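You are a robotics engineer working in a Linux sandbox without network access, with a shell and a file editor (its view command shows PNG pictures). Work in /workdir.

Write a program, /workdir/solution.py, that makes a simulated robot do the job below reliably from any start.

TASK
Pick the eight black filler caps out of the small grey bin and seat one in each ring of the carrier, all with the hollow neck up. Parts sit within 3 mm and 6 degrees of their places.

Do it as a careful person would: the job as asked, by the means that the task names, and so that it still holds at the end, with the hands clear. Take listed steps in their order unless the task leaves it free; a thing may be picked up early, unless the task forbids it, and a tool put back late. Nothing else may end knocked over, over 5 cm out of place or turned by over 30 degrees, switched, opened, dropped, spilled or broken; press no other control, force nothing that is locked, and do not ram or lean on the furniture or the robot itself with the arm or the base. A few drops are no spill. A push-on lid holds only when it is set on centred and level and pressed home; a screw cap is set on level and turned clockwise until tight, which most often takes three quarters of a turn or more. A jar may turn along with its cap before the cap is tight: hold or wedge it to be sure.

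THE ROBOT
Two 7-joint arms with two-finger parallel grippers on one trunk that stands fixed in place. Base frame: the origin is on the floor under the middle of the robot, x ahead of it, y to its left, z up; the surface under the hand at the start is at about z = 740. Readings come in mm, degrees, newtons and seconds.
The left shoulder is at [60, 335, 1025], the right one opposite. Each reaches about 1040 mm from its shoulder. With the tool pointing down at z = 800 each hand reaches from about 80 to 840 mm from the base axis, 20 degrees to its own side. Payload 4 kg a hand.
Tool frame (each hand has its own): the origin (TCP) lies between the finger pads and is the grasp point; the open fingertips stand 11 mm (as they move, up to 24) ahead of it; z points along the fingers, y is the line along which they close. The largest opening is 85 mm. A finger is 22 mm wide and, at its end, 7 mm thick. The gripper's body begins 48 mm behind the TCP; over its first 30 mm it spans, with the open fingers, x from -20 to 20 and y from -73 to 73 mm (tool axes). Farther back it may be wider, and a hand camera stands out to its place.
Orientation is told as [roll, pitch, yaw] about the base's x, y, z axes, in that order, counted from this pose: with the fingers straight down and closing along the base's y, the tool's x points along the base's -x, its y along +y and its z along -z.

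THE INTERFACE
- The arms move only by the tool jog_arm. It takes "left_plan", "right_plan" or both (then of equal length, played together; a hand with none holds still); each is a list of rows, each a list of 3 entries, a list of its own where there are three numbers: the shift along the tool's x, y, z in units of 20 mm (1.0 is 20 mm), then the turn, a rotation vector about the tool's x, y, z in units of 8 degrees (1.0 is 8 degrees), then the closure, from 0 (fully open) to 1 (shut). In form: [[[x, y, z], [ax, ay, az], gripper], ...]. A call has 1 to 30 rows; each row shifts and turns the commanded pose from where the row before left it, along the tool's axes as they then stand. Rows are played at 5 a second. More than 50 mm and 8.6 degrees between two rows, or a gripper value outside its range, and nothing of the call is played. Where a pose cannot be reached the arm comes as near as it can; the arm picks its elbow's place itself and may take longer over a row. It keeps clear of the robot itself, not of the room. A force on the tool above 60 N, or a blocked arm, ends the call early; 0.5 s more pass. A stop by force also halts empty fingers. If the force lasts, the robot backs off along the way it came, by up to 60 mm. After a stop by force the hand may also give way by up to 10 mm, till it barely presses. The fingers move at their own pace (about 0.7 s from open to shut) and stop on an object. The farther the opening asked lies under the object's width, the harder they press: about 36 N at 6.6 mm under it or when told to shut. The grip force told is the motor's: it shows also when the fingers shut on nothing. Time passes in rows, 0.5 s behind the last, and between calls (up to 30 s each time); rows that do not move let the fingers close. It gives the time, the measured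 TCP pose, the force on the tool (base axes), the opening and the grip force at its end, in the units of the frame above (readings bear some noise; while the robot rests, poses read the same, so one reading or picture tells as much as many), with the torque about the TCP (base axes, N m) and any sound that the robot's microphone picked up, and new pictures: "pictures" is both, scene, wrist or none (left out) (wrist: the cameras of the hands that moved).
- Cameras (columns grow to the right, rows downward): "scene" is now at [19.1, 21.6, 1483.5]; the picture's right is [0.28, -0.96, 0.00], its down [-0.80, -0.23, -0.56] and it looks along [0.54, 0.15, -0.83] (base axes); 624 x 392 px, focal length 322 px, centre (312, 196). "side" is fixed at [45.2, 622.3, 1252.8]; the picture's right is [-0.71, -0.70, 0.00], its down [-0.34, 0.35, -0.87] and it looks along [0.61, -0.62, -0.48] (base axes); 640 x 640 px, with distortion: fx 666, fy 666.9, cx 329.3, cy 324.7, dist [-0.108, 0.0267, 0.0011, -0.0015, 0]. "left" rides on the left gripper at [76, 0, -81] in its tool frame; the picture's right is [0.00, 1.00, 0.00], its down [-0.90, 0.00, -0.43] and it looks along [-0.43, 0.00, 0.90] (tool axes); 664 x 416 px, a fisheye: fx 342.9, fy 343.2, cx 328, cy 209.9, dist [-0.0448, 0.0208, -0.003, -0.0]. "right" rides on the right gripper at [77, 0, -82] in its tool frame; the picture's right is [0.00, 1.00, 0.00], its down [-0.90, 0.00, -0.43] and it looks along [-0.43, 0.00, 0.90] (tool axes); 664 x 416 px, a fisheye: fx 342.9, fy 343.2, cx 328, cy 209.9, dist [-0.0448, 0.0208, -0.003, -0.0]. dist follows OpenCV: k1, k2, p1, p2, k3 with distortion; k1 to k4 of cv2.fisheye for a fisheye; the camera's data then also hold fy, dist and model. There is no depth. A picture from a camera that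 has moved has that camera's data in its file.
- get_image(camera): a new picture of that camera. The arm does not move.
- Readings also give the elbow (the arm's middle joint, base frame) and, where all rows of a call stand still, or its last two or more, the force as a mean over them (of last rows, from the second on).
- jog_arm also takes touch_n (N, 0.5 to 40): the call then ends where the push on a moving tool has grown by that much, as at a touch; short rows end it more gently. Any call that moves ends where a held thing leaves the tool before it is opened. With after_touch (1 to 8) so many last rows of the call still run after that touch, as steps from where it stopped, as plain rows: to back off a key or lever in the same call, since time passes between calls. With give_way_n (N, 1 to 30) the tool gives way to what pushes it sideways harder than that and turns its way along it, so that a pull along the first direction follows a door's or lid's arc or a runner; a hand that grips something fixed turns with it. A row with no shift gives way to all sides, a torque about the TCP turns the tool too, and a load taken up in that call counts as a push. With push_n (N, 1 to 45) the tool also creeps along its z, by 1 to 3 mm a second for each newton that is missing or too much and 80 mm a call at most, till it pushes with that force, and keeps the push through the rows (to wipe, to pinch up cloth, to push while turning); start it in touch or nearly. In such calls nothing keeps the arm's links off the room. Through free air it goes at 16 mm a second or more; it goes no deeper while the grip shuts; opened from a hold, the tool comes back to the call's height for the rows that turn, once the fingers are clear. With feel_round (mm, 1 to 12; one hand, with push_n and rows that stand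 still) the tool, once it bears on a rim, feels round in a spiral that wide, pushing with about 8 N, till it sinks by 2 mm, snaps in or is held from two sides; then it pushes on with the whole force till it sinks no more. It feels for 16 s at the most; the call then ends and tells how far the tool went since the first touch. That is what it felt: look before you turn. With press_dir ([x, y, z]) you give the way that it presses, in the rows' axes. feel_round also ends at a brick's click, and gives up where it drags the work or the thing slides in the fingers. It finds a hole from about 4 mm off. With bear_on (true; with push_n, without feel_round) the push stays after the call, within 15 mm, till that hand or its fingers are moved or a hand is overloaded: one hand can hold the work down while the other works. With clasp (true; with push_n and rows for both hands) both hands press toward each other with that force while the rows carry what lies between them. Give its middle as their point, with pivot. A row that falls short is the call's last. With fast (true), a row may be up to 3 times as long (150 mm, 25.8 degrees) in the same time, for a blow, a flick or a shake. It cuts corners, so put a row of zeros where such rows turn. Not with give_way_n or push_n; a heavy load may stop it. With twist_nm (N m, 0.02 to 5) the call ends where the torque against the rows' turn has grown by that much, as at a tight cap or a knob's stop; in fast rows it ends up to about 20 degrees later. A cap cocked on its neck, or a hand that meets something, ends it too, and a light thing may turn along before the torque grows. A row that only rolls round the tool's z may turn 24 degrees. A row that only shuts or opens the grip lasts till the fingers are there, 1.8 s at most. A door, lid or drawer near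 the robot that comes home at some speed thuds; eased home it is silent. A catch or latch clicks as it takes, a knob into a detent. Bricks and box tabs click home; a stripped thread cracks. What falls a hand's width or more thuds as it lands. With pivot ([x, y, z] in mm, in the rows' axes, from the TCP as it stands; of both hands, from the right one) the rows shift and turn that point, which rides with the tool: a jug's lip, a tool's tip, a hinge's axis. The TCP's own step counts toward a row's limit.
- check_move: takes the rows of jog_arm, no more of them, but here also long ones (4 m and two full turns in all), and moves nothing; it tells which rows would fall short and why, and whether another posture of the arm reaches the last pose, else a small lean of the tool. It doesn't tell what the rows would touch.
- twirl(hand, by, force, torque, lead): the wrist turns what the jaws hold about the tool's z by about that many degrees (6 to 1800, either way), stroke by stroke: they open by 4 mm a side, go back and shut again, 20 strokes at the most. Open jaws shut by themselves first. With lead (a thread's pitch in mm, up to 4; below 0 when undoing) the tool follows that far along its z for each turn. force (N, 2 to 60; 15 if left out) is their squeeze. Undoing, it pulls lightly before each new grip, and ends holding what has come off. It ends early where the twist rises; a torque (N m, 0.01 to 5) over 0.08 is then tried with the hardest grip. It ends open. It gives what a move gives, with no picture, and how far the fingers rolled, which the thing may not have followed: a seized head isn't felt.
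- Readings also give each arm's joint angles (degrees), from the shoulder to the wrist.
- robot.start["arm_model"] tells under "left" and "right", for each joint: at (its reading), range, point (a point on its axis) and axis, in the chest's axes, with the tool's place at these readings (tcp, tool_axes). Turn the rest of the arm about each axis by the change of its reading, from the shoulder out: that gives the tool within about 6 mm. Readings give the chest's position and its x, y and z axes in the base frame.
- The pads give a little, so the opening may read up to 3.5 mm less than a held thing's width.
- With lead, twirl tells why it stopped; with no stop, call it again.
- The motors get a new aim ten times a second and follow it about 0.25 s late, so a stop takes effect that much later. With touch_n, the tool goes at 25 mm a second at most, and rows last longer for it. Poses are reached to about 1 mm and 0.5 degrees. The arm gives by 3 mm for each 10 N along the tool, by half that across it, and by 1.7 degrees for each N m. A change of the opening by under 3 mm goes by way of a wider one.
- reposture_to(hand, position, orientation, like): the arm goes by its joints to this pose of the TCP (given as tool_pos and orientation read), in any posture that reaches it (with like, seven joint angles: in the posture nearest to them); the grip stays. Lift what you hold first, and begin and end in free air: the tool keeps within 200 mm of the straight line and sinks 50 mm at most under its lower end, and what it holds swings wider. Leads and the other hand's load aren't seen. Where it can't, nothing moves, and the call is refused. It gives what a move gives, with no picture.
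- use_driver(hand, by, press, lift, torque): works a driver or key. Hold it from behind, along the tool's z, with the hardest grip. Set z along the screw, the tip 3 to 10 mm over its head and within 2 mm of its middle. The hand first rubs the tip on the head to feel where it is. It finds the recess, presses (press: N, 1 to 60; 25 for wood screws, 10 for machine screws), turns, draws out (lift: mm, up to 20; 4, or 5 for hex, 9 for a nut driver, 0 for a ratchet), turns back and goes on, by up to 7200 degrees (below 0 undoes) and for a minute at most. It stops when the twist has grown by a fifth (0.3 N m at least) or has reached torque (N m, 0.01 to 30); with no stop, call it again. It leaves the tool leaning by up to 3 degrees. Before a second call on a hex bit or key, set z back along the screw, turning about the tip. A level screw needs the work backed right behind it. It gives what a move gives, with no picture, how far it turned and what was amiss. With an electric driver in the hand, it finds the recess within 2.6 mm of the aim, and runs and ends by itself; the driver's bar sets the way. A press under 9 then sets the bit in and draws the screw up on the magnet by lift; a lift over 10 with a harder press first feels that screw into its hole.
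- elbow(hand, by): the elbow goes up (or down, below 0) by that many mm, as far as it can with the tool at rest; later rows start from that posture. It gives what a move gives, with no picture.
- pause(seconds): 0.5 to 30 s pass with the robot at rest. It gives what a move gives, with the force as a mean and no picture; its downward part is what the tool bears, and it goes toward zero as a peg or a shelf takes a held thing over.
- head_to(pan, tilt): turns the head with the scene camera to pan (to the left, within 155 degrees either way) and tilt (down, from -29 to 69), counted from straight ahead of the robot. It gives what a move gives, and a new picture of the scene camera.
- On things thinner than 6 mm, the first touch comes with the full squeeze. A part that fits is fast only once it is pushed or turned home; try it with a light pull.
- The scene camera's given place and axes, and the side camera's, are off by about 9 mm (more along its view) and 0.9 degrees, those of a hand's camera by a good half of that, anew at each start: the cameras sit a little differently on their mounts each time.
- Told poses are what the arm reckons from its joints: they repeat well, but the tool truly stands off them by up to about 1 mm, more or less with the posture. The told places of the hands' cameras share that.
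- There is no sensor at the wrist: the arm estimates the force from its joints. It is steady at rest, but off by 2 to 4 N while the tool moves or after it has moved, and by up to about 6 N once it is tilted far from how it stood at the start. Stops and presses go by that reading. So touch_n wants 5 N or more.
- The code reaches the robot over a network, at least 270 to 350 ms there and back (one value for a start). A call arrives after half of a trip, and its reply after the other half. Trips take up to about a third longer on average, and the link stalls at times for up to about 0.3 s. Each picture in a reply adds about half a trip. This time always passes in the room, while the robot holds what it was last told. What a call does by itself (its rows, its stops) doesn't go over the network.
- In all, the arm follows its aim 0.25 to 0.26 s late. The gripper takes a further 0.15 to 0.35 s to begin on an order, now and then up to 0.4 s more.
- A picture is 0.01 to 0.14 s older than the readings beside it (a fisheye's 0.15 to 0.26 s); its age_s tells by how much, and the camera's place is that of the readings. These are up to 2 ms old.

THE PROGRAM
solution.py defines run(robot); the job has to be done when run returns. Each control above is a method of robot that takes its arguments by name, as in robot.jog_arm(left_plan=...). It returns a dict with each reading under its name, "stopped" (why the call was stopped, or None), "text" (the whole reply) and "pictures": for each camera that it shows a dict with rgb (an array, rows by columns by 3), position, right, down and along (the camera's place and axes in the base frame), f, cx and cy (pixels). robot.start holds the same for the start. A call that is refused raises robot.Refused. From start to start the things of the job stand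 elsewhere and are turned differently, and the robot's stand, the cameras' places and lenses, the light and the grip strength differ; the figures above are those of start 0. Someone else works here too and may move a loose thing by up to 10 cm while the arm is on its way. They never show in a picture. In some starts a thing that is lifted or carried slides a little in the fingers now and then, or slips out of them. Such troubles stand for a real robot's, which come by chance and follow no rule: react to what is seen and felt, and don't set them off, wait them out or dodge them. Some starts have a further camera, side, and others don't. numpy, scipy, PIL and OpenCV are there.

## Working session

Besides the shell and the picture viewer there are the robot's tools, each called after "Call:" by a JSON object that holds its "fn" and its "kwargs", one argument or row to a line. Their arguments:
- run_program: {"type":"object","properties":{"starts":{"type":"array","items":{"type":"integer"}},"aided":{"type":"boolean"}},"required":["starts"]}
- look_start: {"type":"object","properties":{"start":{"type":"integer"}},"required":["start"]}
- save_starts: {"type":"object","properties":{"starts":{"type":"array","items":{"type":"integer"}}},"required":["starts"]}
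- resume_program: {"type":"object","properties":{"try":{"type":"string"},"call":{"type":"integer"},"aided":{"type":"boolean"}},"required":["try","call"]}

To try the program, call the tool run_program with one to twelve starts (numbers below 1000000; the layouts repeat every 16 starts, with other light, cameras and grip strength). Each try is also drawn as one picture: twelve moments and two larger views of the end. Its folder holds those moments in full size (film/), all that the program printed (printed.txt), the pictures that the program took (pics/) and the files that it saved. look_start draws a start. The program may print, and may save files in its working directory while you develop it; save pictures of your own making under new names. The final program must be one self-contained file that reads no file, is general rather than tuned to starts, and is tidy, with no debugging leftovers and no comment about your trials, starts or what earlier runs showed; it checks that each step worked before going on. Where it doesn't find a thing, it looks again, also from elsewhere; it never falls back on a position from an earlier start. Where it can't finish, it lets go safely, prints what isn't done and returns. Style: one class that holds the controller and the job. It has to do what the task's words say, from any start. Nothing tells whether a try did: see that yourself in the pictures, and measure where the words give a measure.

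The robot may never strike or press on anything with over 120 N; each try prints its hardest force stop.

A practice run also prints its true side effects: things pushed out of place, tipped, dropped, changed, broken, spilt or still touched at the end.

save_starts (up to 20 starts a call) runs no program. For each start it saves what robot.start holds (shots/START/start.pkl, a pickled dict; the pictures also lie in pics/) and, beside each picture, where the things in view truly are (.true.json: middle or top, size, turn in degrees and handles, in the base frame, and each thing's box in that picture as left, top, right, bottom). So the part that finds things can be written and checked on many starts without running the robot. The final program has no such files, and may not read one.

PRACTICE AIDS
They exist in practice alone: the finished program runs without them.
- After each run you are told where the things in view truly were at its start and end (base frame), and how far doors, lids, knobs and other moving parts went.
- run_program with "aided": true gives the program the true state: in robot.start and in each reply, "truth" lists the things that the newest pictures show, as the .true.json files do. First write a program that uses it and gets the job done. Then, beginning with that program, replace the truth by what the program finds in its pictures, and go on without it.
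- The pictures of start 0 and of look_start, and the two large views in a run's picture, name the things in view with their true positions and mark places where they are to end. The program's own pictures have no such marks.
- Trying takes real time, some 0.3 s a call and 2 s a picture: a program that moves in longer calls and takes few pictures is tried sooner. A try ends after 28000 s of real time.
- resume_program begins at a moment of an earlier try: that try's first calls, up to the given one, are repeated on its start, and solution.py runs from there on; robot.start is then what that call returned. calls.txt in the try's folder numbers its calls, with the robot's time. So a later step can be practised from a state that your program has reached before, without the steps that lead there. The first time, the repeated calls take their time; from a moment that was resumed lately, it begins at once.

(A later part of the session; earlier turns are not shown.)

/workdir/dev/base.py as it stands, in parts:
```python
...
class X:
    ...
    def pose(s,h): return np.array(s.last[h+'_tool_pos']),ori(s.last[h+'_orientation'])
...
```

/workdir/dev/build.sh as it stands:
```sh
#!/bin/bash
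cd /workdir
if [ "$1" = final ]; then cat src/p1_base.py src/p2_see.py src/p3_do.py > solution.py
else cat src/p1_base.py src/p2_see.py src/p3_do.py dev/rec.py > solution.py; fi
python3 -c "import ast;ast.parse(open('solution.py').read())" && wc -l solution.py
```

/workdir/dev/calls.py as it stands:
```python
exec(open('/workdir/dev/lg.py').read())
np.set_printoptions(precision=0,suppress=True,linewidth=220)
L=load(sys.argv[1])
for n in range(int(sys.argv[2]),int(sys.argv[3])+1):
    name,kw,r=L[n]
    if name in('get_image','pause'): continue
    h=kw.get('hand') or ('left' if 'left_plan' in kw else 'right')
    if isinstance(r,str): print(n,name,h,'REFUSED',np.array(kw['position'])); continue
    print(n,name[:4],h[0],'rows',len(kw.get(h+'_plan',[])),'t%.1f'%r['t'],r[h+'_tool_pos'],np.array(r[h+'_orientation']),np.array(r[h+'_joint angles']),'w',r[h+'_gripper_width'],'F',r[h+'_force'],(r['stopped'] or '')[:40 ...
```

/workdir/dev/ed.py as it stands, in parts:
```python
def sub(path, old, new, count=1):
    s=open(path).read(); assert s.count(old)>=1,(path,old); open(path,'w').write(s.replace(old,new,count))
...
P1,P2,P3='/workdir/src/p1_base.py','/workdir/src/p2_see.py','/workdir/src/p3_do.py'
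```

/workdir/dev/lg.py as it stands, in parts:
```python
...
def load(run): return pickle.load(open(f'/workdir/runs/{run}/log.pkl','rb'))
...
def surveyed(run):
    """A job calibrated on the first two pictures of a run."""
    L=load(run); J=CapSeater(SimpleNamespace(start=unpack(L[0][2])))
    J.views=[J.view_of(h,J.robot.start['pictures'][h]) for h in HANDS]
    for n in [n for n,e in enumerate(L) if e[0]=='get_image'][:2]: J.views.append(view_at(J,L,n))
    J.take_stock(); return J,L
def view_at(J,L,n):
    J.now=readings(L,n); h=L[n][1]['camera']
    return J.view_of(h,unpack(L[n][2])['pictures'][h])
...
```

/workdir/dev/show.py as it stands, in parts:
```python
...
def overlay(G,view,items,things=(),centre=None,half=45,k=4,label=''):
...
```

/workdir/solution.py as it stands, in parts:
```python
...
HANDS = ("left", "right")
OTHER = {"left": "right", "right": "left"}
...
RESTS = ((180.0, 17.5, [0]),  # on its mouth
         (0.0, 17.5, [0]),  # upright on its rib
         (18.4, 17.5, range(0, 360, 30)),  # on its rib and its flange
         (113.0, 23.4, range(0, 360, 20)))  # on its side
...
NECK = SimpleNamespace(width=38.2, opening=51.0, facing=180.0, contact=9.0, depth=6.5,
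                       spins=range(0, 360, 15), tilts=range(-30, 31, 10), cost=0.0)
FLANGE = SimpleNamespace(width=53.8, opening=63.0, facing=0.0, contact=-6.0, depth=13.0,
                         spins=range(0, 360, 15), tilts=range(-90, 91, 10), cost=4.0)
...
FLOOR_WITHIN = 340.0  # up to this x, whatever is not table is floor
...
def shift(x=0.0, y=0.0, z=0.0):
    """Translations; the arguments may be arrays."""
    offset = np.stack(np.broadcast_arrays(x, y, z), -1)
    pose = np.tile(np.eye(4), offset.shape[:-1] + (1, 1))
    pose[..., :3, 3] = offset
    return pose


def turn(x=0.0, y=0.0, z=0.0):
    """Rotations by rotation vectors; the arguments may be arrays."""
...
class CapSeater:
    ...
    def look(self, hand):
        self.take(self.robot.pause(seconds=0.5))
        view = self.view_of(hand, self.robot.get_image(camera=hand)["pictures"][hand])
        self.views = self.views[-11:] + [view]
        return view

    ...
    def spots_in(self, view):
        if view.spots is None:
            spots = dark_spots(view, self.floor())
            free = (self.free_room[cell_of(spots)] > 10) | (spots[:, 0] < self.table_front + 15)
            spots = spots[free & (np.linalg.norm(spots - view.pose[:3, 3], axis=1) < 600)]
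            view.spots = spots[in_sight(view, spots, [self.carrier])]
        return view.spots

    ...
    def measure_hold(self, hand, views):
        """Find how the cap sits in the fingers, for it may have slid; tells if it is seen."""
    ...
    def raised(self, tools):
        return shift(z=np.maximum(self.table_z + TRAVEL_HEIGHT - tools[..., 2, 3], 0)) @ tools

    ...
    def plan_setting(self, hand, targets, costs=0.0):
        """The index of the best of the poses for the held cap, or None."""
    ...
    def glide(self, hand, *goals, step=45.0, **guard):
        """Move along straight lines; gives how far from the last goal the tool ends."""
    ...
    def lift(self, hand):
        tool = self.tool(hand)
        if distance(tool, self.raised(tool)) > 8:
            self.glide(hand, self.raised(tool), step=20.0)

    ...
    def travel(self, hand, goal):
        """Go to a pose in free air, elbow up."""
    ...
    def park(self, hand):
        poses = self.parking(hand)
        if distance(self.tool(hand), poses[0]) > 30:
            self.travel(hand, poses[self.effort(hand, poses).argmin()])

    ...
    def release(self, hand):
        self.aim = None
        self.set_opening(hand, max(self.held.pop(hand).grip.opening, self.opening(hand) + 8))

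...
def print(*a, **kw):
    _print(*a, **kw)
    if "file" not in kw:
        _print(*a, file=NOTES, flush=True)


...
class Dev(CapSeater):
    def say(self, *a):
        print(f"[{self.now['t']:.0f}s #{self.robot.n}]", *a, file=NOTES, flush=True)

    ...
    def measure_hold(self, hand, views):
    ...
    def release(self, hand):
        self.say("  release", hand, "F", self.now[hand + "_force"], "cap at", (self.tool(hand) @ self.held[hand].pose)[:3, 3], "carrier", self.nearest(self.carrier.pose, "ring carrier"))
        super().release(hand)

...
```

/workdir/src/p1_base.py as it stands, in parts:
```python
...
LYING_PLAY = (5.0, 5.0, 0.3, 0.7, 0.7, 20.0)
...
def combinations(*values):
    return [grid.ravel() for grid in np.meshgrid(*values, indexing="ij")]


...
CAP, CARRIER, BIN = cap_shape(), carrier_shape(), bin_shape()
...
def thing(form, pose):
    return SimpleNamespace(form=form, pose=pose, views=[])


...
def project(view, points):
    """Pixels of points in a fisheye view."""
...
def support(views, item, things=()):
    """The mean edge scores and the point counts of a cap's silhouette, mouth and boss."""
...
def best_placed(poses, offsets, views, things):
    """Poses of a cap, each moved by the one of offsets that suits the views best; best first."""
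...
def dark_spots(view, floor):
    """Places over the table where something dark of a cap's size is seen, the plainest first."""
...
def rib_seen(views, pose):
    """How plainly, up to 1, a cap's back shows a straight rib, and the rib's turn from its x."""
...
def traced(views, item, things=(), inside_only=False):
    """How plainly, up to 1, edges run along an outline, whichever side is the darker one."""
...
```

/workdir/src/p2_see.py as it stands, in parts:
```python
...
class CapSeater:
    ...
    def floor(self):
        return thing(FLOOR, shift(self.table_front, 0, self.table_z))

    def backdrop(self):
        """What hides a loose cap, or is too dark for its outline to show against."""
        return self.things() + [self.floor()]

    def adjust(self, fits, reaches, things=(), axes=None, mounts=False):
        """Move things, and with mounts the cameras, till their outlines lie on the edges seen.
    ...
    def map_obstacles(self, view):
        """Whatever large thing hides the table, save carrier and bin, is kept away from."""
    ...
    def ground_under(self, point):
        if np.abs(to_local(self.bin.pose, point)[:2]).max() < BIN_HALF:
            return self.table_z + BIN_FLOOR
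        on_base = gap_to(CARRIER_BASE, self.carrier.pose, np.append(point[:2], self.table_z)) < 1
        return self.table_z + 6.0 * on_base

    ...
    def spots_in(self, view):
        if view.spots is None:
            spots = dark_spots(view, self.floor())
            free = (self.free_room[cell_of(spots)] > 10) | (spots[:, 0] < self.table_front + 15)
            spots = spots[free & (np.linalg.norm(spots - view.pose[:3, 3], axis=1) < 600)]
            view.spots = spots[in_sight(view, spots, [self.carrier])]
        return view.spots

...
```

View /workdir/runs/031_start1010/film.png

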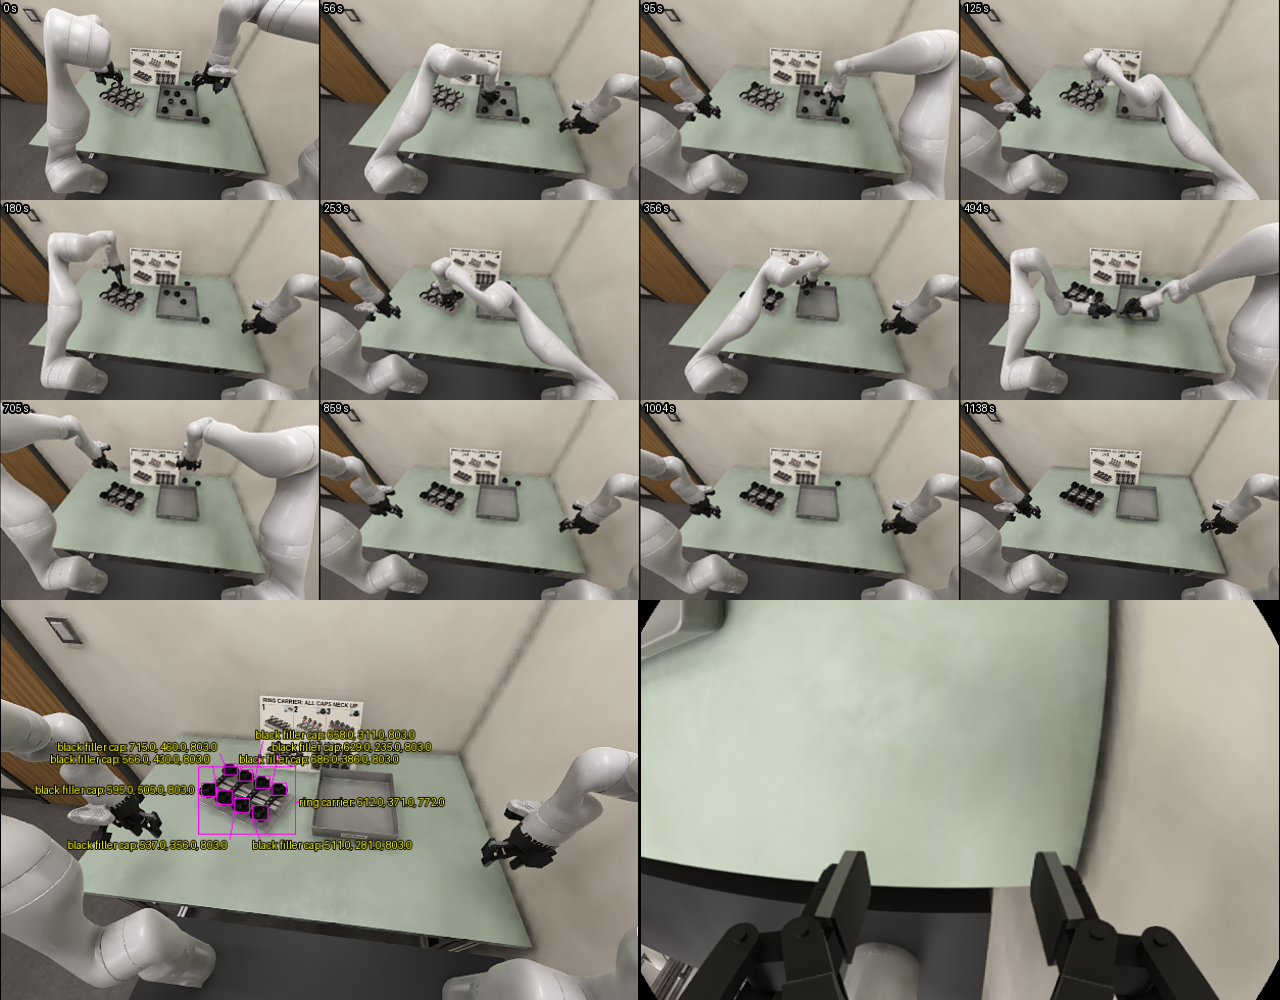

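```bash
cd /workdir; cat > dev/edge.py <<'EOF'


class Edge(Dev):
    """Sets a cap at the table's front edge again and again, forgets it, and has it fetched."""
    trials, lost = 0, None

    def set_at_edge(self, hand):
        self.rng = self.rng or np.random.default_rng(int(self.robot.start["pictures"]["left"]["rgb"].sum()))
        for _ in range(40):
            x, y = self.rng.uniform(209, 232), self.rng.uniform(-420, 420)
            lean, height, _ = RESTS[self.rng.choice([0, 1, 2, 3, 3, 3])]
            yaw = self.rng.uniform(0, 360) + np.arange(0, 90, 15)
            targets = np.vstack([shift(x, y, self.table_z + height) @ turn(z=yaw) @ turn(y=way * lean) for way in (1, -1)])
            best = self.plan_setting(hand, targets)
            if best is not None:
                break
        else:
            self.say("no edge place")
            return False
        target = targets[best]
        tool = target @ np.linalg.inv(self.held[hand].pose)
        self.park(OTHER[hand])
        self.travel(hand, self.raised(tool))
        self.measure_hold(hand, [self.look(hand)])
        tool = target @ np.linalg.inv(self.held[hand].pose)
        short = self.glide(hand, *shift(z=[45, -3]) @ tool, step=4.0, touch_n=8.0)
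        self.release(hand)
        self.lift(hand)
        self.look(hand)
        self.say("EDGE set at", target[:3, 3], "lean", lean, "short", round(short, 1), "truth", [(t["centre"], t["tilt"]) for t in self.robot.truth or [] if t["name"] == "black filler cap" and t["centre"][0] < 330])
        self.park(hand)
        self.lost, self.surveyed = target, False
        return True

    def plan_pick(self, caps, hands=HANDS):
        if self.lost is not None:
            caps = [c for c in caps if c.pose[0, 3] < 330]
        return super().plan_pick(caps, hands)

    def step(self):
        hand = next(iter(self.held), None)
        if hand and self.surveyed:
            if self.lost is not None:
                self.say("EDGE fetched")
                self.lost = None
            if self.trials >= 4:
                raise StopIteration
            if self.held[hand].usable and (self.held[hand].grip is not NECK or self.rng and self.rng.random() < 2) or self.rng is None and self.held[hand].usable:
                self.trials += 1
                if self.set_at_edge(hand):
                    return
        super().step()

    def work(self):
        troubles = 0
        for _ in range(60):
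            try:
                self.step()
            except StopIteration:
                break
            except (RuntimeError, self.robot.Refused) as trouble:
                print(f"Looking again: {trouble}.")
                self.surveyed, troubles = False, troubles + 1
                if "no loose cap" in str(trouble) and self.lost is not None:
                    self.say("EDGE LOST")
                    break
            if troubles > 5:
                break


Dev = Edge
EOF
dev/build.sh && cat dev/edge.py >> solution.py && python3 -c "import ast;ast.parse(open('/workdir/solution.py').read())"
```

```text
1740 solution.py
```

Call:
{"fn": "run_program", "kwargs": {
  "starts": [200,203,206,209],
  "aided": true
}}

```text
start 200: the program ran to its end; ended at 242 s after 66 calls; force stops 0; side effects: rc cap4 on the floor; picture: runs/032_start200/film.png
truly, at the start (base frame, mm): ring carrier middle [578.0, 264.0, 772.0], turned -17.0 degrees; black filler cap middle [588.0, -72.0, 762.0], turned -70.0 degrees; black filler cap middle [570.0, -165.0, 762.0], turned -164.0 degrees; black filler cap middle [584.0, -250.0, 762.0], turned 160.0 degrees; black filler cap middle [671.0, -109.0, 762.0], turned 70.0 degrees; black filler cap middle [679.0, -207.0, 762.0], turned -140.0 degrees; black filler cap middle [760.0, -71.0, 762.0], turned -20.0 degrees; black filler cap middle [756.0, -158.0, 762.0], turned 115.0 degrees; black filler cap middle [758.0, -248.0, 762.0], turned 50.0 degrees; small parts bin middle [672.0, -160.0, 770.0], turned -90.0 degrees
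truly, at the end (base frame, mm): ring carrier middle [578.0, 264.0, 772.0], turned -17.0 degrees; black filler cap middle [588.0, -72.0, 762.0], turned -70.0 degrees; black filler cap middle [570.0, -165.0, 762.0], turned -164.0 degrees; black filler cap middle [584.0, -250.0, 762.0], turned 160.0 degrees; black filler cap middle [457.0, 167.0, 17.0], turned 14.0 degrees; black filler cap middle [679.0, -207.0, 762.0], turned -140.0 degrees; black filler cap middle [760.0, -71.0, 762.0], turned -20.0 degrees; black filler cap middle [756.0, -158.0, 762.0], turned 115.0 degrees; black filler cap middle [758.0, -248.0, 762.0], turned 50.0 degrees
Looking again: no loose cap is found within reach.
end: t 241.6 calls 66 cpu 71 filled 0

start 203: the program ran to its end; ended at 549 s after 186 calls; force stops 0; side effects: rc cap4 is still touched; picture: runs/032_start203/film.png
truly, at the start (base frame, mm): ring carrier middle [563.0, 235.0, 772.0], turned 64.0 degrees; black filler cap middle [538.0, -72.0, 762.0], turned -70.0 degrees; black filler cap middle [543.0, -164.0, 762.0], turned 25.0 degrees; black filler cap middle [534.0, -250.0, 762.0], turned 160.0 degrees; black filler cap middle [621.0, -110.0, 762.0], turned 70.0 degrees; black filler cap middle [628.0, -208.0, 762.0], turned -140.0 degrees; black filler cap middle [710.0, -71.0, 762.0], turned -20.0 degrees; black filler cap middle [706.0, -158.0, 762.0], turned 115.0 degrees; black filler cap middle [878.0, -227.0, 757.0], turned -69.0 degrees; small parts bin middle [622.0, -160.0, 770.0], turned -90.0 degrees
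truly, at the end (base frame, mm): ring carrier middle [563.0, 235.0, 772.0], turned 64.0 degrees; black filler cap middle [538.0, -72.0, 762.0], turned -70.0 degrees; black filler cap middle [543.0, -164.0, 762.0], turned 25.0 degrees; black filler cap middle [534.0, -250.0, 762.0], turned 160.0 degrees; black filler cap middle [215.0, 94.0, 861.0], turned -6.0 degrees; black filler cap middle [628.0, -208.0, 762.0], turned -140.0 degrees; black filler cap middle [710.0, -71.0, 762.0], turned -20.0 degrees; black filler cap middle [706.0, -158.0, 762.0], turned 115.0 degrees; black filler cap middle [878.0, -227.0, 757.0], turned -69.0 degrees
end: t 548.7 calls 186 cpu 113 filled 0

start 206: the program ran to its end; ended at 212 s after 64 calls; force stops 0; side effects: none; picture: runs/032_start206/film.png
truly, at the start (base frame, mm): ring carrier middle [563.0, 159.0, 772.0], turned 126.0 degrees; black filler cap middle [538.0, -172.0, 762.0], turned -70.0 degrees; black filler cap middle [543.0, -264.0, 762.0], turned 25.0 degrees; black filler cap middle [534.0, -350.0, 762.0], turned 160.0 degrees; black filler cap middle [621.0, -209.0, 762.0], turned 70.0 degrees; black filler cap middle [629.0, -307.0, 762.0], turned -140.0 degrees; black filler cap middle [710.0, -171.0, 762.0], turned -20.0 degrees; black filler cap middle [706.0, -258.0, 762.0], turned 115.0 degrees; black filler cap middle [580.0, -448.0, 757.0], turned 178.0 degrees; small parts bin middle [622.0, -260.0, 770.0], turned -90.0 degrees
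truly, at the end (base frame, mm): 
Looking again: no loose cap is found within reach.
end: t 211.7 calls 64 cpu 50 filled 0

start 209: the program ran to its end; ended at 248 s after 68 calls; force stops 0; side effects: rc cap4 on the floor; picture: runs/032_start209/film.png
truly, at the start (base frame, mm): ring carrier middle [640.0, 290.0, 772.0], turned 177.0 degrees; black filler cap middle [588.0, -22.0, 762.0], turned -70.0 degrees; black filler cap middle [486.0, 123.0, 757.0], turned -96.0 degrees; black filler cap middle [584.0, -200.0, 762.0], turned 160.0 degrees; black filler cap middle [671.0, -59.0, 762.0], turned 70.0 degrees; black filler cap middle [679.0, -157.0, 762.0], turned -140.0 degrees; black filler cap middle [773.0, 117.0, 757.0], turned -37.0 degrees; black filler cap middle [756.0, -108.0, 762.0], turned 115.0 degrees; black filler cap middle [769.0, -307.0, 757.0], turned -67.0 degrees; small parts bin middle [672.0, -110.0, 770.0], turned -90.0 degrees
truly, at the end (base frame, mm): ring carrier middle [640.0, 290.0, 772.0], turned 177.0 degrees; black filler cap middle [588.0, -22.0, 762.0], turned -70.0 degrees; black filler cap middle [486.0, 123.0, 757.0], turned -96.0 degrees; black filler cap middle [584.0, -200.0, 762.0], turned 160.0 degrees; black filler cap middle [380.0, 441.0, 17.0], turned 42.0 degrees; black filler cap middle [679.0, -157.0, 762.0], turned -140.0 degrees; black filler cap middle [773.0, 117.0, 757.0], turned -37.0 degrees; black filler cap middle [756.0, -108.0, 762.0], turned 115.0 degrees; black filler cap middle [769.0, -307.0, 757.0], turned -67.0 degrees
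Looking again: no loose cap is found within reach.
end: t 247.6 calls 68 cpu 68 filled 0
```

```bash
cd /workdir; for s in 200 203 206 209; do echo == $s; grep -v "plan \|look_at\|hold " runs/032_start$s/notes.txt | cut -c1-200; done
```

```text
== 200
[22s #6] survey: filled [] doubtful [] table 739.7 carrier [581.1 264.4 739.8] bin [ 672.5 -160.9  739.6] caps [(672, -110, 762, 18), (588, -72, 761, 18), (679, -208, 761, 18), (583, -250, 762, 18), (
[55s #16]   grasp left 37.3 F [1.1, -0.8, 0.3]
[69s #21]   release left F [-0.1, 1.0, -0.7] cap at [212.7  98.1 754.5] carrier err [3.1 0.4]
   #22 jog_arm heard: thud, thud, thud
[73s #25] EDGE set at [213.4  97.8 757.2] lean 18.4 short 0.8 truth []
[242s #66] survey: filled [] doubtful [] table 738.8 carrier [580.4 264.8 738.8] bin [ 672.9 -160.7  738.8] caps [(588, -72, 761, 18), (679, -208, 761, 18), (583, -250, 762, 18), (757, -159, 762, 18),
Looking again: no loose cap is found within reach.
[242s #66] EDGE LOST
end: t 241.6 calls 66 cpu 71 filled 0
== 203
[22s #6] survey: filled [] doubtful [] table 739.7 carrier [562.7 234.3 739.8] bin [ 622.  -160.8  739.4] caps [(621, -110, 762, 18), (537, -72, 762, 18), (628, -208, 761, 18), (533, -250, 762, 18), (
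[55s #16]   grasp right 36.1 F [0.0, 1.0, 0.1]
   #21 jog_arm stopped in row 27 (right hand): the force on the tool changed by as much as was asked; the
[70s #21]   release right F [-2.5, -0.7, 1.7] cap at [218.   26.9 760.6] carrier err [-0.3 -0.7]
[74s #25] EDGE set at [217.9  26.8 757.2] lean 18.4 short 6.4 truth [([215.0, 27.0, 757.0], 162)]
[187s #58] survey: filled [] doubtful [] table 739.7 carrier [562.6 234.5 739.7] bin [ 622.3 -161.   739.7] caps [(537, -72, 762, 18), (628, -208, 761, 18), (533, -250, 762, 18), (706, -158, 762, 18),
[216s #67]   grasp right 39.2 F [0.2, -0.6, 0.7]
[218s #68] EDGE fetched
   #72 jog_arm stopped in row 27 (right hand): the force on the tool changed by as much as was asked; the
[229s #72]   release right F [-1.4, 0.2, 1.2] cap at [216.3 230.2 763.5] carrier err [-0.4 -0.5]
[234s #76] EDGE set at [217.4 229.1 757.2] lean 18.4 short 9.4 truth [([219.0, 233.0, 757.0], 180)]
[347s #110] survey: filled [] doubtful [] table 739.7 carrier [562.5 234.3 739.7] bin [ 622.1 -161.   739.7] caps [(537, -72, 762, 18), (628, -208, 761, 18), (533, -250, 762, 18), (706, -158, 762, 18)
[376s #119]   grasp right 36.4 F [-1.1, -0.6, 2.1]
[378s #120] EDGE fetched
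   #124 jog_arm stopped in row 27 (right hand): the force on the tool changed by as much as was asked; the
[394s #124]   release right F [-3.4, 0.5, 1.8] cap at [ 220.4 -136.1  757.6] carrier err [-0.5 -0.7]
[398s #128] EDGE set at [ 220.6 -136.8  757.2] lean 0.0 short 3.5 truth [([220.0, -137.0, 757.0], 180)]
[439s #141] survey: filled [] doubtful [] table 739.5 carrier [562.5 234.6 739.5] bin [ 622.3 -161.   739.5] caps [(537, -72, 762, 18), (628, -208, 761, 18), (533, -250, 762, 18), (706, -158, 762, 18)
[470s #153]   grasp right 38.1 F [-0.1, -0.3, -1.5]
[472s #154] EDGE fetched
   #158 jog_arm stopped in row 26 (right hand): the force on the tool changed by as much as was asked; the
[483s #158]   release right F [-0.7, -0.7, -1.2] cap at [215.3  84.8 760. ] carrier err [-0.5 -0.4]
[487s #162] EDGE set at [215.3  84.5 757. ] lean 18.4 short 6.0 truth [([215.0, 93.0, 757.0], 162)]
[521s #175] survey: filled [] doubtful [] table 739.3 carrier [562.7 234.7 739.3] bin [ 622.4 -161.1  739.3] caps [(537, -72, 762, 18), (628, -208, 761, 18), (533, -250, 762, 18), (706, -158, 762, 18)
[547s #185]   grasp right 38.9 F [-1.3, -0.6, 3.8]
[549s #186] EDGE fetched
end: t 548.7 calls 186 cpu 113 filled 0
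== 206
[23s #7] survey: filled [] doubtful [] table 739.3 carrier [562.7 159.7 739.4] bin [ 622.  -260.6  739. ] caps [(628, -308, 761, 18), (706, -258, 761, 18), (621, -210, 761, 18), (580, -448, 756, 179),
[58s #17]   grasp right 38.8 F [-1.2, 1.4, -0.2]
   #22 jog_arm stopped in row 27 (right hand): the force on the tool changed by as much as was asked; the
[72s #22]   release right F [-1.8, 0.5, 1.2] cap at [228.4 319.8 757.7] carrier err [-0.3  0.7]
[77s #26] EDGE set at [228.6 318.5 756.8] lean 0.0 short 4.1 truth [([229.0, 318.0, 858.0], 179)]
[192s #60] survey: filled [] doubtful [] table 739.9 carrier [562.6 159.5 739.9] bin [ 621.9 -260.7  739.9] caps [(628, -308, 761, 18), (706, -258, 761, 18), (580, -448, 756, 179), (537, -171, 761, 18
Looking again: no loose cap is found within reach.
[212s #64] EDGE LOST
end: t 211.7 calls 64 cpu 50 filled 0
== 209
[24s #8] survey: filled [] doubtful [] table 738.4 carrier [640.5 290.8 738.6] bin [ 672.4 -110.5  738.3] caps [(671, -60, 760, 18), (587, -22, 760, 18), (679, -158, 760, 18), (583, -200, 760, 18), (7
[55s #18]   grasp left 36.0 F [0.8, 1.3, 1.8]
[71s #23]   release left F [0.8, 1.3, 1.0] cap at [228.8 117.9 753.3] carrier err [0.5 0.8]
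   #24 jog_arm heard: thud
[76s #27] EDGE set at [229.  118.5 755.9] lean 18.4 short 0.8 truth []
[248s #68] survey: filled [] doubtful [] table 739.3 carrier [640.3 290.3 739.3] bin [ 672.1 -110.6  739.3] caps [(587, -22, 760, 18), (679, -158, 760, 18), (583, -200, 760, 18), (773, 116, 755, 179),
Looking again: no loose cap is found within reach.
[248s #68] EDGE LOST
end: t 247.6 calls 68 cpu 68 filled 0
```

```bash
cd /workdir; cat runs/032_start206/notes.txt | cut -c1-220; ls runs/032_start206/pics | head -30; cat dev/lg.py | head -60; python3 dev/calls.py 032_start206 16 30
```

```text
[23s #7] plan right 38.2 6.5 tilt -20 cost 0.8 [ 621.5 -210.2  761.3]
[23s #7] survey: filled [] doubtful [] table 739.3 carrier [562.7 159.7 739.4] bin [ 622.  -260.6  739. ] caps [(628, -308, 761, 18), (706, -258, 761, 18), (621, -210, 761, 18), (580, -448, 756, 179), (537, -171, 761, 18
[23s #7] plan right 38.2 6.5 tilt -20 cost 0.8 [ 621.5 -210.2  761.3]
[45s #12]   look_at err [ 0.3 -0.6  0.1] tilt 162/162 3 views; caps 8
[45s #12] plan right 38.2 6.5 tilt -20 cost 0.6 [ 621.3 -209.6  762.1]
[50s #15]   look_at err [ 0.3 -0.7  0.4] tilt 162/162 3 views; caps 8
[58s #17]   grasp right 38.8 F [-1.2, 1.4, -0.2]
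[65s #21]   hold 0.6 [-0.3  0.2 -0.5] -0.0 traced [0.77] err [-0.7  0.4  0.6] tilt 180/179
   #22 jog_arm stopped in row 27 (right hand): the force on the tool changed by as much as was asked; the
[72s #22]   release right F [-1.8, 0.5, 1.2] cap at [228.4 319.8 757.7] carrier err [-0.3  0.7]
[77s #26] EDGE set at [228.6 318.5 756.8] lean 0.0 short 4.1 truth [([229.0, 318.0, 858.0], 179)]
[98s #34] plan none
[192s #60] plan right 53.8 13.0 tilt -60 cost 6.7 [233.8 306.4 763.3]
[192s #60] survey: filled [] doubtful [] table 739.9 carrier [562.6 159.5 739.9] bin [ 621.9 -260.7  739.9] caps [(628, -308, 761, 18), (706, -258, 761, 18), (580, -448, 756, 179), (537, -171, 761, 18), (542, -264, 761, 
[192s #60] plan right 53.8 13.0 tilt -60 cost 6.7 [233.8 306.4 763.3]
[212s #64]   look_at gone
[212s #64] plan none
Looking again: no loose cap is found within reach.
[212s #64] EDGE LOST
end: t 211.7 calls 64 cpu 50 filled 0
000_left.json
000_left.png
000_right.json
000_right.png
000_scene.json
000_scene.png
000_side.json
000_side.png
004_left.json
004_left.png
010_right.json
010_right.png
017_right.json
017_right.png
021_right.json
021_right.png
029_right.json
029_right.png
035_right.json
035_right.png
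043_left.json
043_left.png
047_right.json
047_right.png
051_left.json
051_left.png
055_right.json
055_right.png
059_left.json
059_left.png
import sys,time,pickle,glob,numpy as np,cv2
sys.path.insert(0,'/workdir/dev')
np.set_printoptions(precision=1,suppress=True,linewidth=190)
exec(''.join(open('/workdir/src/'+f).read() for f in ('p1_base.py','p2_see.py','p3_do.py')))
def unpack(r):
    r=dict(r); r['pictures']={k:dict(p,rgb=cv2.imdecode(np.frombuffer(p['rgb'],np.uint8),1)) for k,p in r['pictures'].items()}; return r
def load(run): return pickle.load(open(f'/workdir/runs/{run}/log.pkl','rb'))
def readings(L,n):
    while isinstance(L[n][2],str) or 'left_tool_pos' not in L[n][2]: n-=1
    return L[n][2]
def true_cap(t):
    c=np.array(t['centre'],float)
    return shift(*c)@turn(z=t['yaw'])@turn(t['tilt']-180)
import show
from viz import tile
class Stop(BaseException): pass
class Replay:
    """Gives the recorded replies in order, whatever is asked; stops after call n."""
    Refused=type('Refused',(Exception,),{})
    def __init__(s,L,n): s.L,s.i,s.n=L,0,n; s.start=unpack(L[0][2])
    def __getattr__(s,name):
        def call(**kw):
            if s.i>=s.n or s.i+1>=len(s.L) or s.L[s.i+1][0]!=name: raise Stop(f'{s.i} {name}')
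            s.i+=1; r=s.L[s.i][2]
            if isinstance(r,str): raise s.Refused(r)
            return unpack(r)
        return call
def surveyed(run):
    """A job calibrated on the first two pictures of a run."""
    L=load(run); J=CapSeater(SimpleNamespace(start=unpack(L[0][2])))
    J.views=[J.view_of(h,J.robot.start['pictures'][h]) for h in HANDS]
    for n in [n for n,e in enumerate(L) if e[0]=='get_image'][:2]: J.views.append(view_at(J,L,n))
    J.take_stock(); return J,L
def view_at(J,L,n):
    J.now=readings(L,n); h=L[n][1]['camera']
    return J.view_of(h,unpack(L[n][2])['pictures'][h])
def truth_caps(L,n): return [t for t in L[n][2]['truth'] if 'cap' in t['name']]
G=globals()
class U(pickle.Unpickler):
    def persistent_load(s,k): return G[k]
def wrapped(): pass
def snap(run,n):
    d,loc=U(open(f'/tmp/snap_{run}_{n}.pkl','rb')).load(); L=load(run)
    J=CapSeater(SimpleNamespace(start=unpack(L[0][2]))); d.pop("step",0); vars(J).update(d); return J,L,loc
16 jog_ r rows 11 t55.7 [617.1, -208.8, 787.8] [ -0.  -2. 160.] [ 11.  52.   0.  76.  -2.  55. -31.] w 51.3 F [-1.0, 1.5, 0.2] 
17 jog_ r rows 1 t57.9 [617.2, -208.7, 788.8] [ -0.  -2. 159.] [ 11.  51.   0.  76.  -2.  55. -31.] w 38.8 F [-1.2, 1.4, -0.2] 
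18 jog_ r rows 5 t59.9 [617.4, -208.9, 883.8] [ -0.  -2. 159.] [ 12.  44.   0.  70.  -2.  67. -31.] w 38.8 F [-0.6, 0.8, -1.3] 
19 repo r rows 0 t63.5 [232.0, 318.0, 884.6] [  0. -20. 164.] [ 66.  61.  -1.  38. -19.  84. -79.] w 38.8 F [0.6, 0.7, -0.1] 
22 jog_ r rows 27 t72.3 [232.6, 318.7, 783.8] [ -0. -20. 165.] [ 66.  67.  -2.  46. -19.  72. -75.] w 38.8 F [-1.8, 0.5, 1.2] stopped in row 27 (right hand): the forc
23 jog_ r rows 1 t73.9 [232.6, 317.6, 783.5] [ -0. -20. 165.] [ 65.  66.  -2.  46. -19.  72. -75.] w 50.7 F [-1.2, 1.1, 0.6] 
24 jog_ r rows 6 t76.0 [233.0, 317.5, 884.4] [ -0. -20. 165.] [ 66.  61.  -1.  40. -19.  83. -79.] w 50.7 F [-1.0, 1.1, 0.2] 
27 repo r rows 0 t82.7 [259.1, -51.1, 916.7] [ -7.  -6. 170.] [ 42.  13.  -5. 119. -11.  46. -50.] w 50.7 F [-1.5, 1.2, -0.1] 
28 repo r rows 0 t87.2 [344.7, -420.1, 919.9] [ -0.   0. 180.] [-16.   9.   2. 123.  -1.  48.  18.] w 50.7 F [-0.9, 0.6, -0.2] 
29 repo l rows 0 t91.4 [609.7, 189.3, 1019.8] [  -0.   25. -180.] [ 18.  21.  -0.  91.  11.  45. -25.] w 85.3 F [-1.5, -0.6, -1.2] 
```

View /workdir/runs/032_start206/film.png

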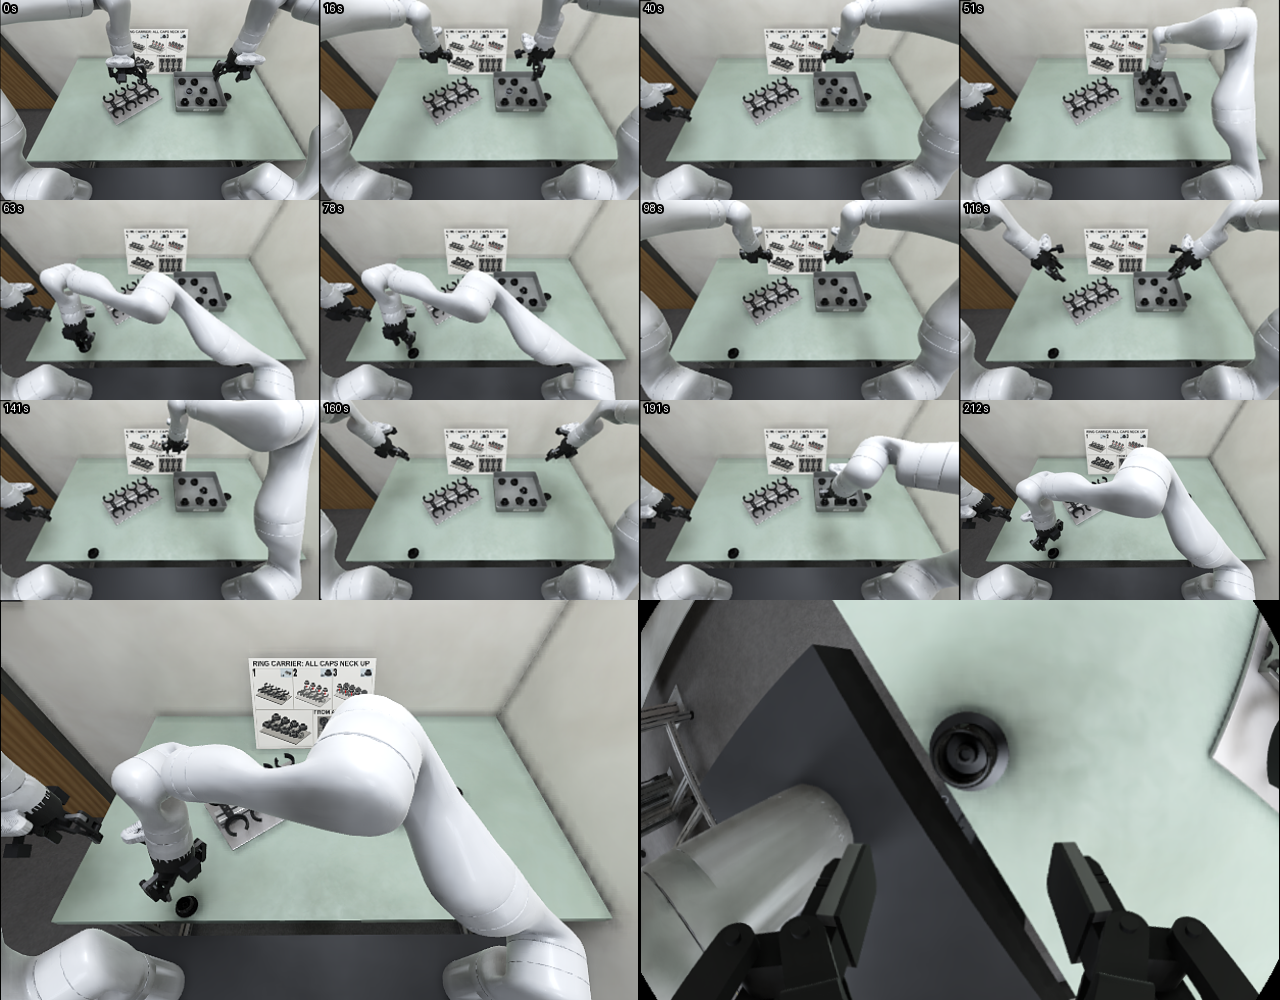

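```bash
cd /workdir; cat > dev/t_edge2.py <<'EOF'
exec(open('/workdir/dev/lg.py').read())
run=sys.argv[1]; target=np.array(list(map(float,sys.argv[2].split(','))))
J,L=surveyed(run)
print('front',J.table_front)
ns=[n for n,e in enumerate(L) if e[0]=='get_image' and n>=int(sys.argv[3]) and n<=int(sys.argv[4])]
V=[view_at(J,L,n) for n in ns]
for n,v in zip(ns,V):
    J.map_obstacles(v)
    t=time.time(); raw=dark_spots(v,J.floor()); s=J.spots_in(v)
    print(n,v.hand,v.pose[:3,3],'front',J.table_front,'raw',len(raw),'spots',len(s),'near',raw[np.linalg.norm(raw-target,axis=1)<40].tolist(),s[np.linalg.norm(s-target,axis=1)<40].tolist(),'px',project(v,target[None])[0])
EOF
python3 dev/t_edge2.py 032_start206 229,318,760 26 70; python3 - <<'EOF'
exec(open('/workdir/dev/lg.py').read())
for r in ('032_start200','032_start203','032_start206','032_start209'):
    J,L=surveyed(r); a=J.table_front
    for n in [n for n,e in enumerate(L) if e[0]=='get_image'][:25]: J.map_obstacles(view_at(J,L,n))
    print(r,a,J.table_front)
EOF
```

```text
front 101.0
26 right [319.8 296.1 930.4] front 194.0 raw 2 spots 1 near [[230.0, 321.0, 762.2807034411293]] [] px [331.6 109.8]
31 left [ 644.5  198.2 1129.5] front 194.0 raw 14 spots 6 near [] [] px [244.5 486.5]
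34 right [ 641.3 -187.6 1115.6] front 194.0 raw 22 spots 9 near [] [] px [ 52.2 435.1]
37 left [ 539.6  229.2 1128.9] front 194.0 raw 3 spots 0 near [] [] px [522.3 350.6]
40 right [ 528.1 -230.5 1115.5] front 194.0 raw 13 spots 9 near [] [] px [ 60.4 -22.3]
43 left [ 724.7   97.9 1129.5] front 194.0 raw 11 spots 4 near [] [] px [194.6 506.1]
47 right [ 720.5  -87.2 1116.7] front 194.0 raw 14 spots 5 near [] [] px [104.  482.6]
50 left [ 675.9  396.3 1129.9] front 194.0 raw 7 spots 1 near [] [] px [472.5 467. ]
53 right [ 667.9 -386.5 1116.2] front 194.0 raw 15 spots 11 near [] [] px [-53.5 289.4]
56 left [ 414.9  157.8 1129.9] front 194.0 raw 13 spots 5 near [] [] px [198.  359.6]
60 right [ 410.9 -147.9 1116.1] front 194.0 raw 16 spots 6 near [[239.0, 294.0, 762.2807034411293]] [[239.0, 294.0, 762.2807034411293]] px [ 30.  324.3]
64 right [285.8 330.4 964.5] front 194.0 raw 1 spots 1 near [[230.0, 321.0, 762.2807034411293]] [[230.0, 321.0, 762.2807034411293]] px [338.3 160.1]
032_start200 101.0 239.0
032_start203 101.0 194.0
032_start206 101.0 194.0
032_start209 101.0 239.0
```

```bash
cd /workdir; cat > dev/t_edge3.py <<'EOF'
exec(open('/workdir/dev/lg.py').read())
run=sys.argv[1]; target=np.array(list(map(float,sys.argv[2].split(','))))
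J,L=surveyed(run)
for n in [n for n,e in enumerate(L) if e[0]=='get_image'][:25]: J.map_obstacles(view_at(J,L,n))
views=[view_at(J,L,int(n)) for n in sys.argv[3].split(',')]
things=J.backdrop(); point=target
offsets = np.transpose(combinations(np.arange(-12, 13, 3.0), np.arange(-12, 13, 3.0), [0]))
for lean, height, yaws in RESTS:
    poses = shift(*point[:2], J.ground_under(point) + height) @ turn(z=yaws) @ turn(lean)
    for pose in best_placed(poses, offsets, views, things)[:2]:
        cap=thing(CAP,pose); J.adjust([(cap, views, LYING_PLAY)], (5, 3, 2, 2), things)
        scores, counts = support(views, cap, things)
        if counts[1] > 10: face = traced(views, cap, inside_only=True)
        else: face = 0.9 * rib_seen(views, cap.pose)[0] if cap.pose[2, 2] < -0.9 else 0.7
        score = (scores[0] * counts[0] / (counts[0] + 8) + 0.5 * (face - 0.7) - 0.12 * (abs(cap.pose[2, 2]) < 0.7))
        print(lean,cap.pose[:3,3],(scores*100).round(),counts,'face',round(face,2),'score',round(score,3),'traced',round(traced(views[-1:],cap,things),2))
EOF
python3 dev/t_edge3.py 032_start206 230,321,762 64; echo; python3 dev/t_edge3.py 032_start206 230,321,762 26;  echo; python3 dev/t_edge3.py 032_start206 239,294,762 60; cat dev/show.py | head -40
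```

```text
180.0 [233.  317.6 756.8] [47.  0.  0.] [54.  0.  0.] face 0.17 score 0.146 traced 0.68
0.0 [228.6 318.4 756.8] [62. 57. 43.] [61. 32. 26.] face 0.52 score 0.455 traced 0.63
18.4 [229.3 318.4 756.8] [57. 25. 23.] [79. 32. 26.] face 0.35 score 0.343 traced 0.55
18.4 [229.4 320.5 756.8] [65. 29.  7.] [66. 32. 26.] face 0.14 score 0.303 traced 0.47
113.0 [232.8 320.7 762.7] [70.  0.  0.] [84.  0.  0.] face 0.7 score 0.521 traced 0.66
113.0 [232.2 320.4 762.7] [69.  0.  0.] [70.  0.  0.] face 0.7 score 0.503 traced 0.61

180.0 [231.6 318.5 756.7] [70.  0.  0.] [45.  0.  0.] face 0.12 score 0.298 traced 0.77
0.0 [228.5 318.9 756.8] [ 91. 100.  97.] [46. 32. 26.] face 0.9 score 0.873 traced 0.9
18.4 [229.2 318.4 756.7] [77. 69. 98.] [60. 32. 16.] face 0.63 score 0.644 traced 0.71
18.4 [229.1 318.7 756.7] [81. 69. 97.] [61. 32. 16.] face 0.66 score 0.693 traced 0.7
113.0 [233.9 317.6 762.7] [65.  0.  0.] [59.  0.  0.] face 0.7 score 0.452 traced 0.76
113.0 [234.5 318.  762.7] [64.  0.  0.] [66.  0.  0.] face 0.7 score 0.449 traced 0.69

180.0 [231.3 309.3 756.8] [92.  0.  0.] [68.  0.  0.] face 0.46 score 0.697 traced 0.62
0.0 [248.4 279.5 756.8] [26. 62. 13.] [81. 32. 14.] face 0.17 score -0.026 traced 0.01
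18.4 [235.6 306.3 756.8] [50. 14.  0.] [66. 28.  0.] face 0.06 score 0.126 traced 0.22
18.4 [234.5 308.2 756.8] [71. 17.  7.] [77. 32.  9.] face 0.03 score 0.31 traced 0.28
113.0 [234.1 307.7 762.7] [98.  0.  0.] [63.  0.  0.] face 0.7 score 0.747 traced 0.73
113.0 [233.7 306.6 762.7] [97.  0.  0.] [69.  0.  0.] face 0.7 score 0.753 traced 0.72
import cv2,numpy as np
from viz import tile
def overlay(G,view,items,things=(),centre=None,half=45,k=4,label=''):
    im=cv2.cvtColor((255*(np.clip(view.grey,0,255)/255)**.55).astype(np.uint8),cv2.COLOR_GRAY2BGR)
    if centre is None: x0=y0=0; im=cv2.resize(im,None,fx=k,fy=k,interpolation=cv2.INTER_CUBIC)
    else:
        c=G['project'](view,np.array(centre,float)[None])[0]; x0,y0=int(c[0]-half),int(c[1]-half)
        im=cv2.warpAffine(im,np.array([[k,0,-k*x0+(k-1)/2],[0,k,-k*y0+(k-1)/2]],float),(int(2*half*k),int(2*half*k)),flags=cv2.INTER_CUBIC)
    for it,col in items:
        P=G['visible_outline'](view,it,things).points
        for p in G['project'](view,P):
            cv2.circle(im,(int(round((p[0]-x0)*k+(k-1)/2)),int(round((p[1]-y0)*k+(k-1)/2))),1,col,-1)
    cv2.putText(im,label,(3,14),0,.5,(0,255,255),1)
    return im
```

```bash
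cd /workdir; cat >> dev/t_edge3.py <<'EOF'
    if lean==0: best=cap
cv2.imwrite('/workdir/v/edge.png',np.hstack([np.hstack([show.overlay(G,v,it,things,centre=target,half=70,k=4) for it in ([],[(best,(0,255,0))])]) for v in views]))
EOF
python3 dev/t_edge3.py 032_start206 230,321,762 64 >/dev/null; python3 dev/calls.py 032_start206 60 64
```

```text
61 repo r rows 0 t208.8 [240.2, 288.4, 885.1] [ -14.    6. -123.] [ 67.  47.  -1.  67. -14.  58.  -4.] w 50.7 F [-0.8, 0.2, 0.1] 
62 jog_ r rows 1 t210.3 [240.1, 288.4, 885.0] [ -14.    6. -123.] [ 67.  47.  -1.  67. -14.  58.  -4.] w 62.9 F [-0.8, 0.3, 0.3] 
```

View /workdir/v/edge.png

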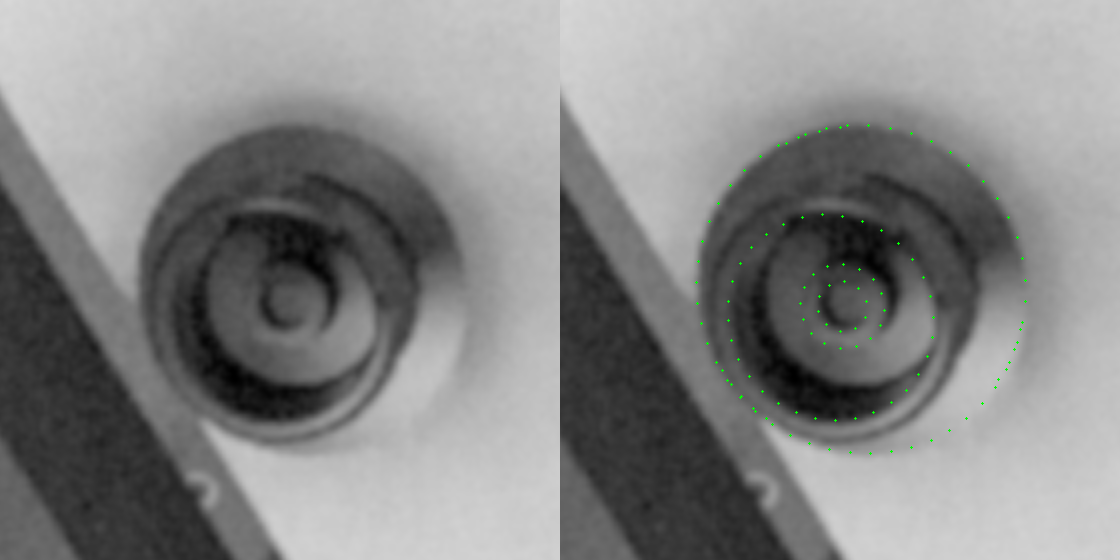

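```bash
cd /workdir; python3 - <<'EOF'
import json,glob
for s in range(112,128):
    f=glob.glob(f'shots/{s}/pics/000_scene.true.json')
    if not f: print(s,glob.glob(f'shots/{s}/*')); continue
    T=json.load(open(f[0])); T=T if isinstance(T,list) else T.get('things',T)
    print(s,s%16,[t['tilt'] for t in T if 'cap' in t['name']],[t['centre'][0] for t in T if 'bin' in t['name']])
EOF
cat dev/ed.py
```

```text
112 0 [162, 0, 162, 162, 162, 0, 162, 0] [672.0]
113 1 [162, 0, 162, 162, 162, 0, 162, 0] [672.0]
114 2 [162, 0, 162, 162, 162, 0, 162, 0] [622.0]
115 3 [162, 0, 162, 162, 162, 0, 162, 0] [622.0]
116 4 [162, 0, 162, 162, 162, 0, 162, 0] [672.0]
117 5 [162, 0, 162, 162, 162, 0, 162, 0] [622.0]
118 6 [162, 0, 162, 162, 162, 0, 162, 0] [622.0]
119 7 [162, 0, 162, 162, 162, 0, 162, 0] [672.0]
120 8 [162, 0, 162, 162, 162, 0, 162, 0] [672.0]
121 9 [162, 0, 162, 162, 162, 0, 162, 0] [622.0]
122 10 [162, 0, 162, 162, 162, 0, 162, 0] [622.0]
123 11 [162, 0, 162, 162, 162, 0, 162, 0] [622.0]
124 12 [162, 0, 162, 162, 162, 0, 162, 0] [622.0]
125 13 [162, 0, 162, 162, 162, 0, 162, 0] [672.0]
126 14 [162, 0, 162, 162, 162, 0, 162, 0] [622.0]
127 15 [162, 0, 162, 162, 162, 0, 162, 0] [622.0]
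def sub(path, old, new, count=1):
    s=open(path).read(); assert s.count(old)>=1,(path,old); open(path,'w').write(s.replace(old,new,count))
def between(path,a,b,new):
    s=open(path).read(); i=s.index(a); j=s.index(b,i) if b else len(s); open(path,'w').write(s[:i]+new+s[j:])
P1,P2,P3='/workdir/src/p1_base.py','/workdir/src/p2_see.py','/workdir/src/p3_do.py'
```

```bash
cd /workdir; python3 - <<'EOF'
exec(open('dev/ed.py').read())
sub(P2,"(spots[:, 0] < self.table_front + 15)","(spots[:, 0] < FLOOR_WITHIN)")
E='dev/edge.py'
sub(E,"x, y = self.rng.uniform(209, 232), self.rng.uniform(-420, 420)","x, y = self.bin.pose[0, 3] - 422 + self.rng.uniform(11, 32), self.rng.uniform(-420, 420)")
sub(E,"RESTS[self.rng.choice([0, 1, 2, 3, 3, 3])]","RESTS[self.rng.choice([0, 2, 3, 3, 3, 3, 3, 3])]")
sub(E,"""            caps = [c for c in caps if c.pose[0, 3] < 330]
        return super().plan_pick(caps, hands)
""","""            return super().plan_pick([c for c in caps if c.pose[0, 3] < 330], hands)
        tilts, FLANGE.tilts = FLANGE.tilts, (-30, 30)
        plan = super().plan_pick([c for c in caps if c.pose[2, 2] < -0.9], hands)
        FLANGE.tilts = tilts
        return plan or super().plan_pick(caps, hands)
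""")
sub(E,"""        self.lift(hand)
        self.look(hand)
""","""        self.lift(hand)
        self.robot.truth = []
        self.robot.get_image(camera=hand)
        there = [t for t in self.robot.truth or [] if t["name"] == "black filler cap" and t["centre"][0] < 330 and t["centre"][2] > 700]
""")
sub(E,"""        self.lost, self.surveyed = target, False
""","""        if there:
            self.lost, self.surveyed, self.tries = target, False, 0
        else:
            self.say("EDGE void")
            self.filled.add(len(self.filled))
""")
sub(E,"""                    self.say("EDGE LOST")
                    break
            if troubles > 5:""","""                    self.tries += 1
                    if self.tries > 2:
                        self.say("EDGE LOST")
                        break
            if troubles > 7:""")
sub(E,"self.filled.add(len(self.filled))","raise StopIteration")
EOF
dev/build.sh && cat dev/edge.py >> solution.py && python3 -c "import ast;ast.parse(open('/workdir/solution.py').read())"
```

```text
1740 solution.py
```

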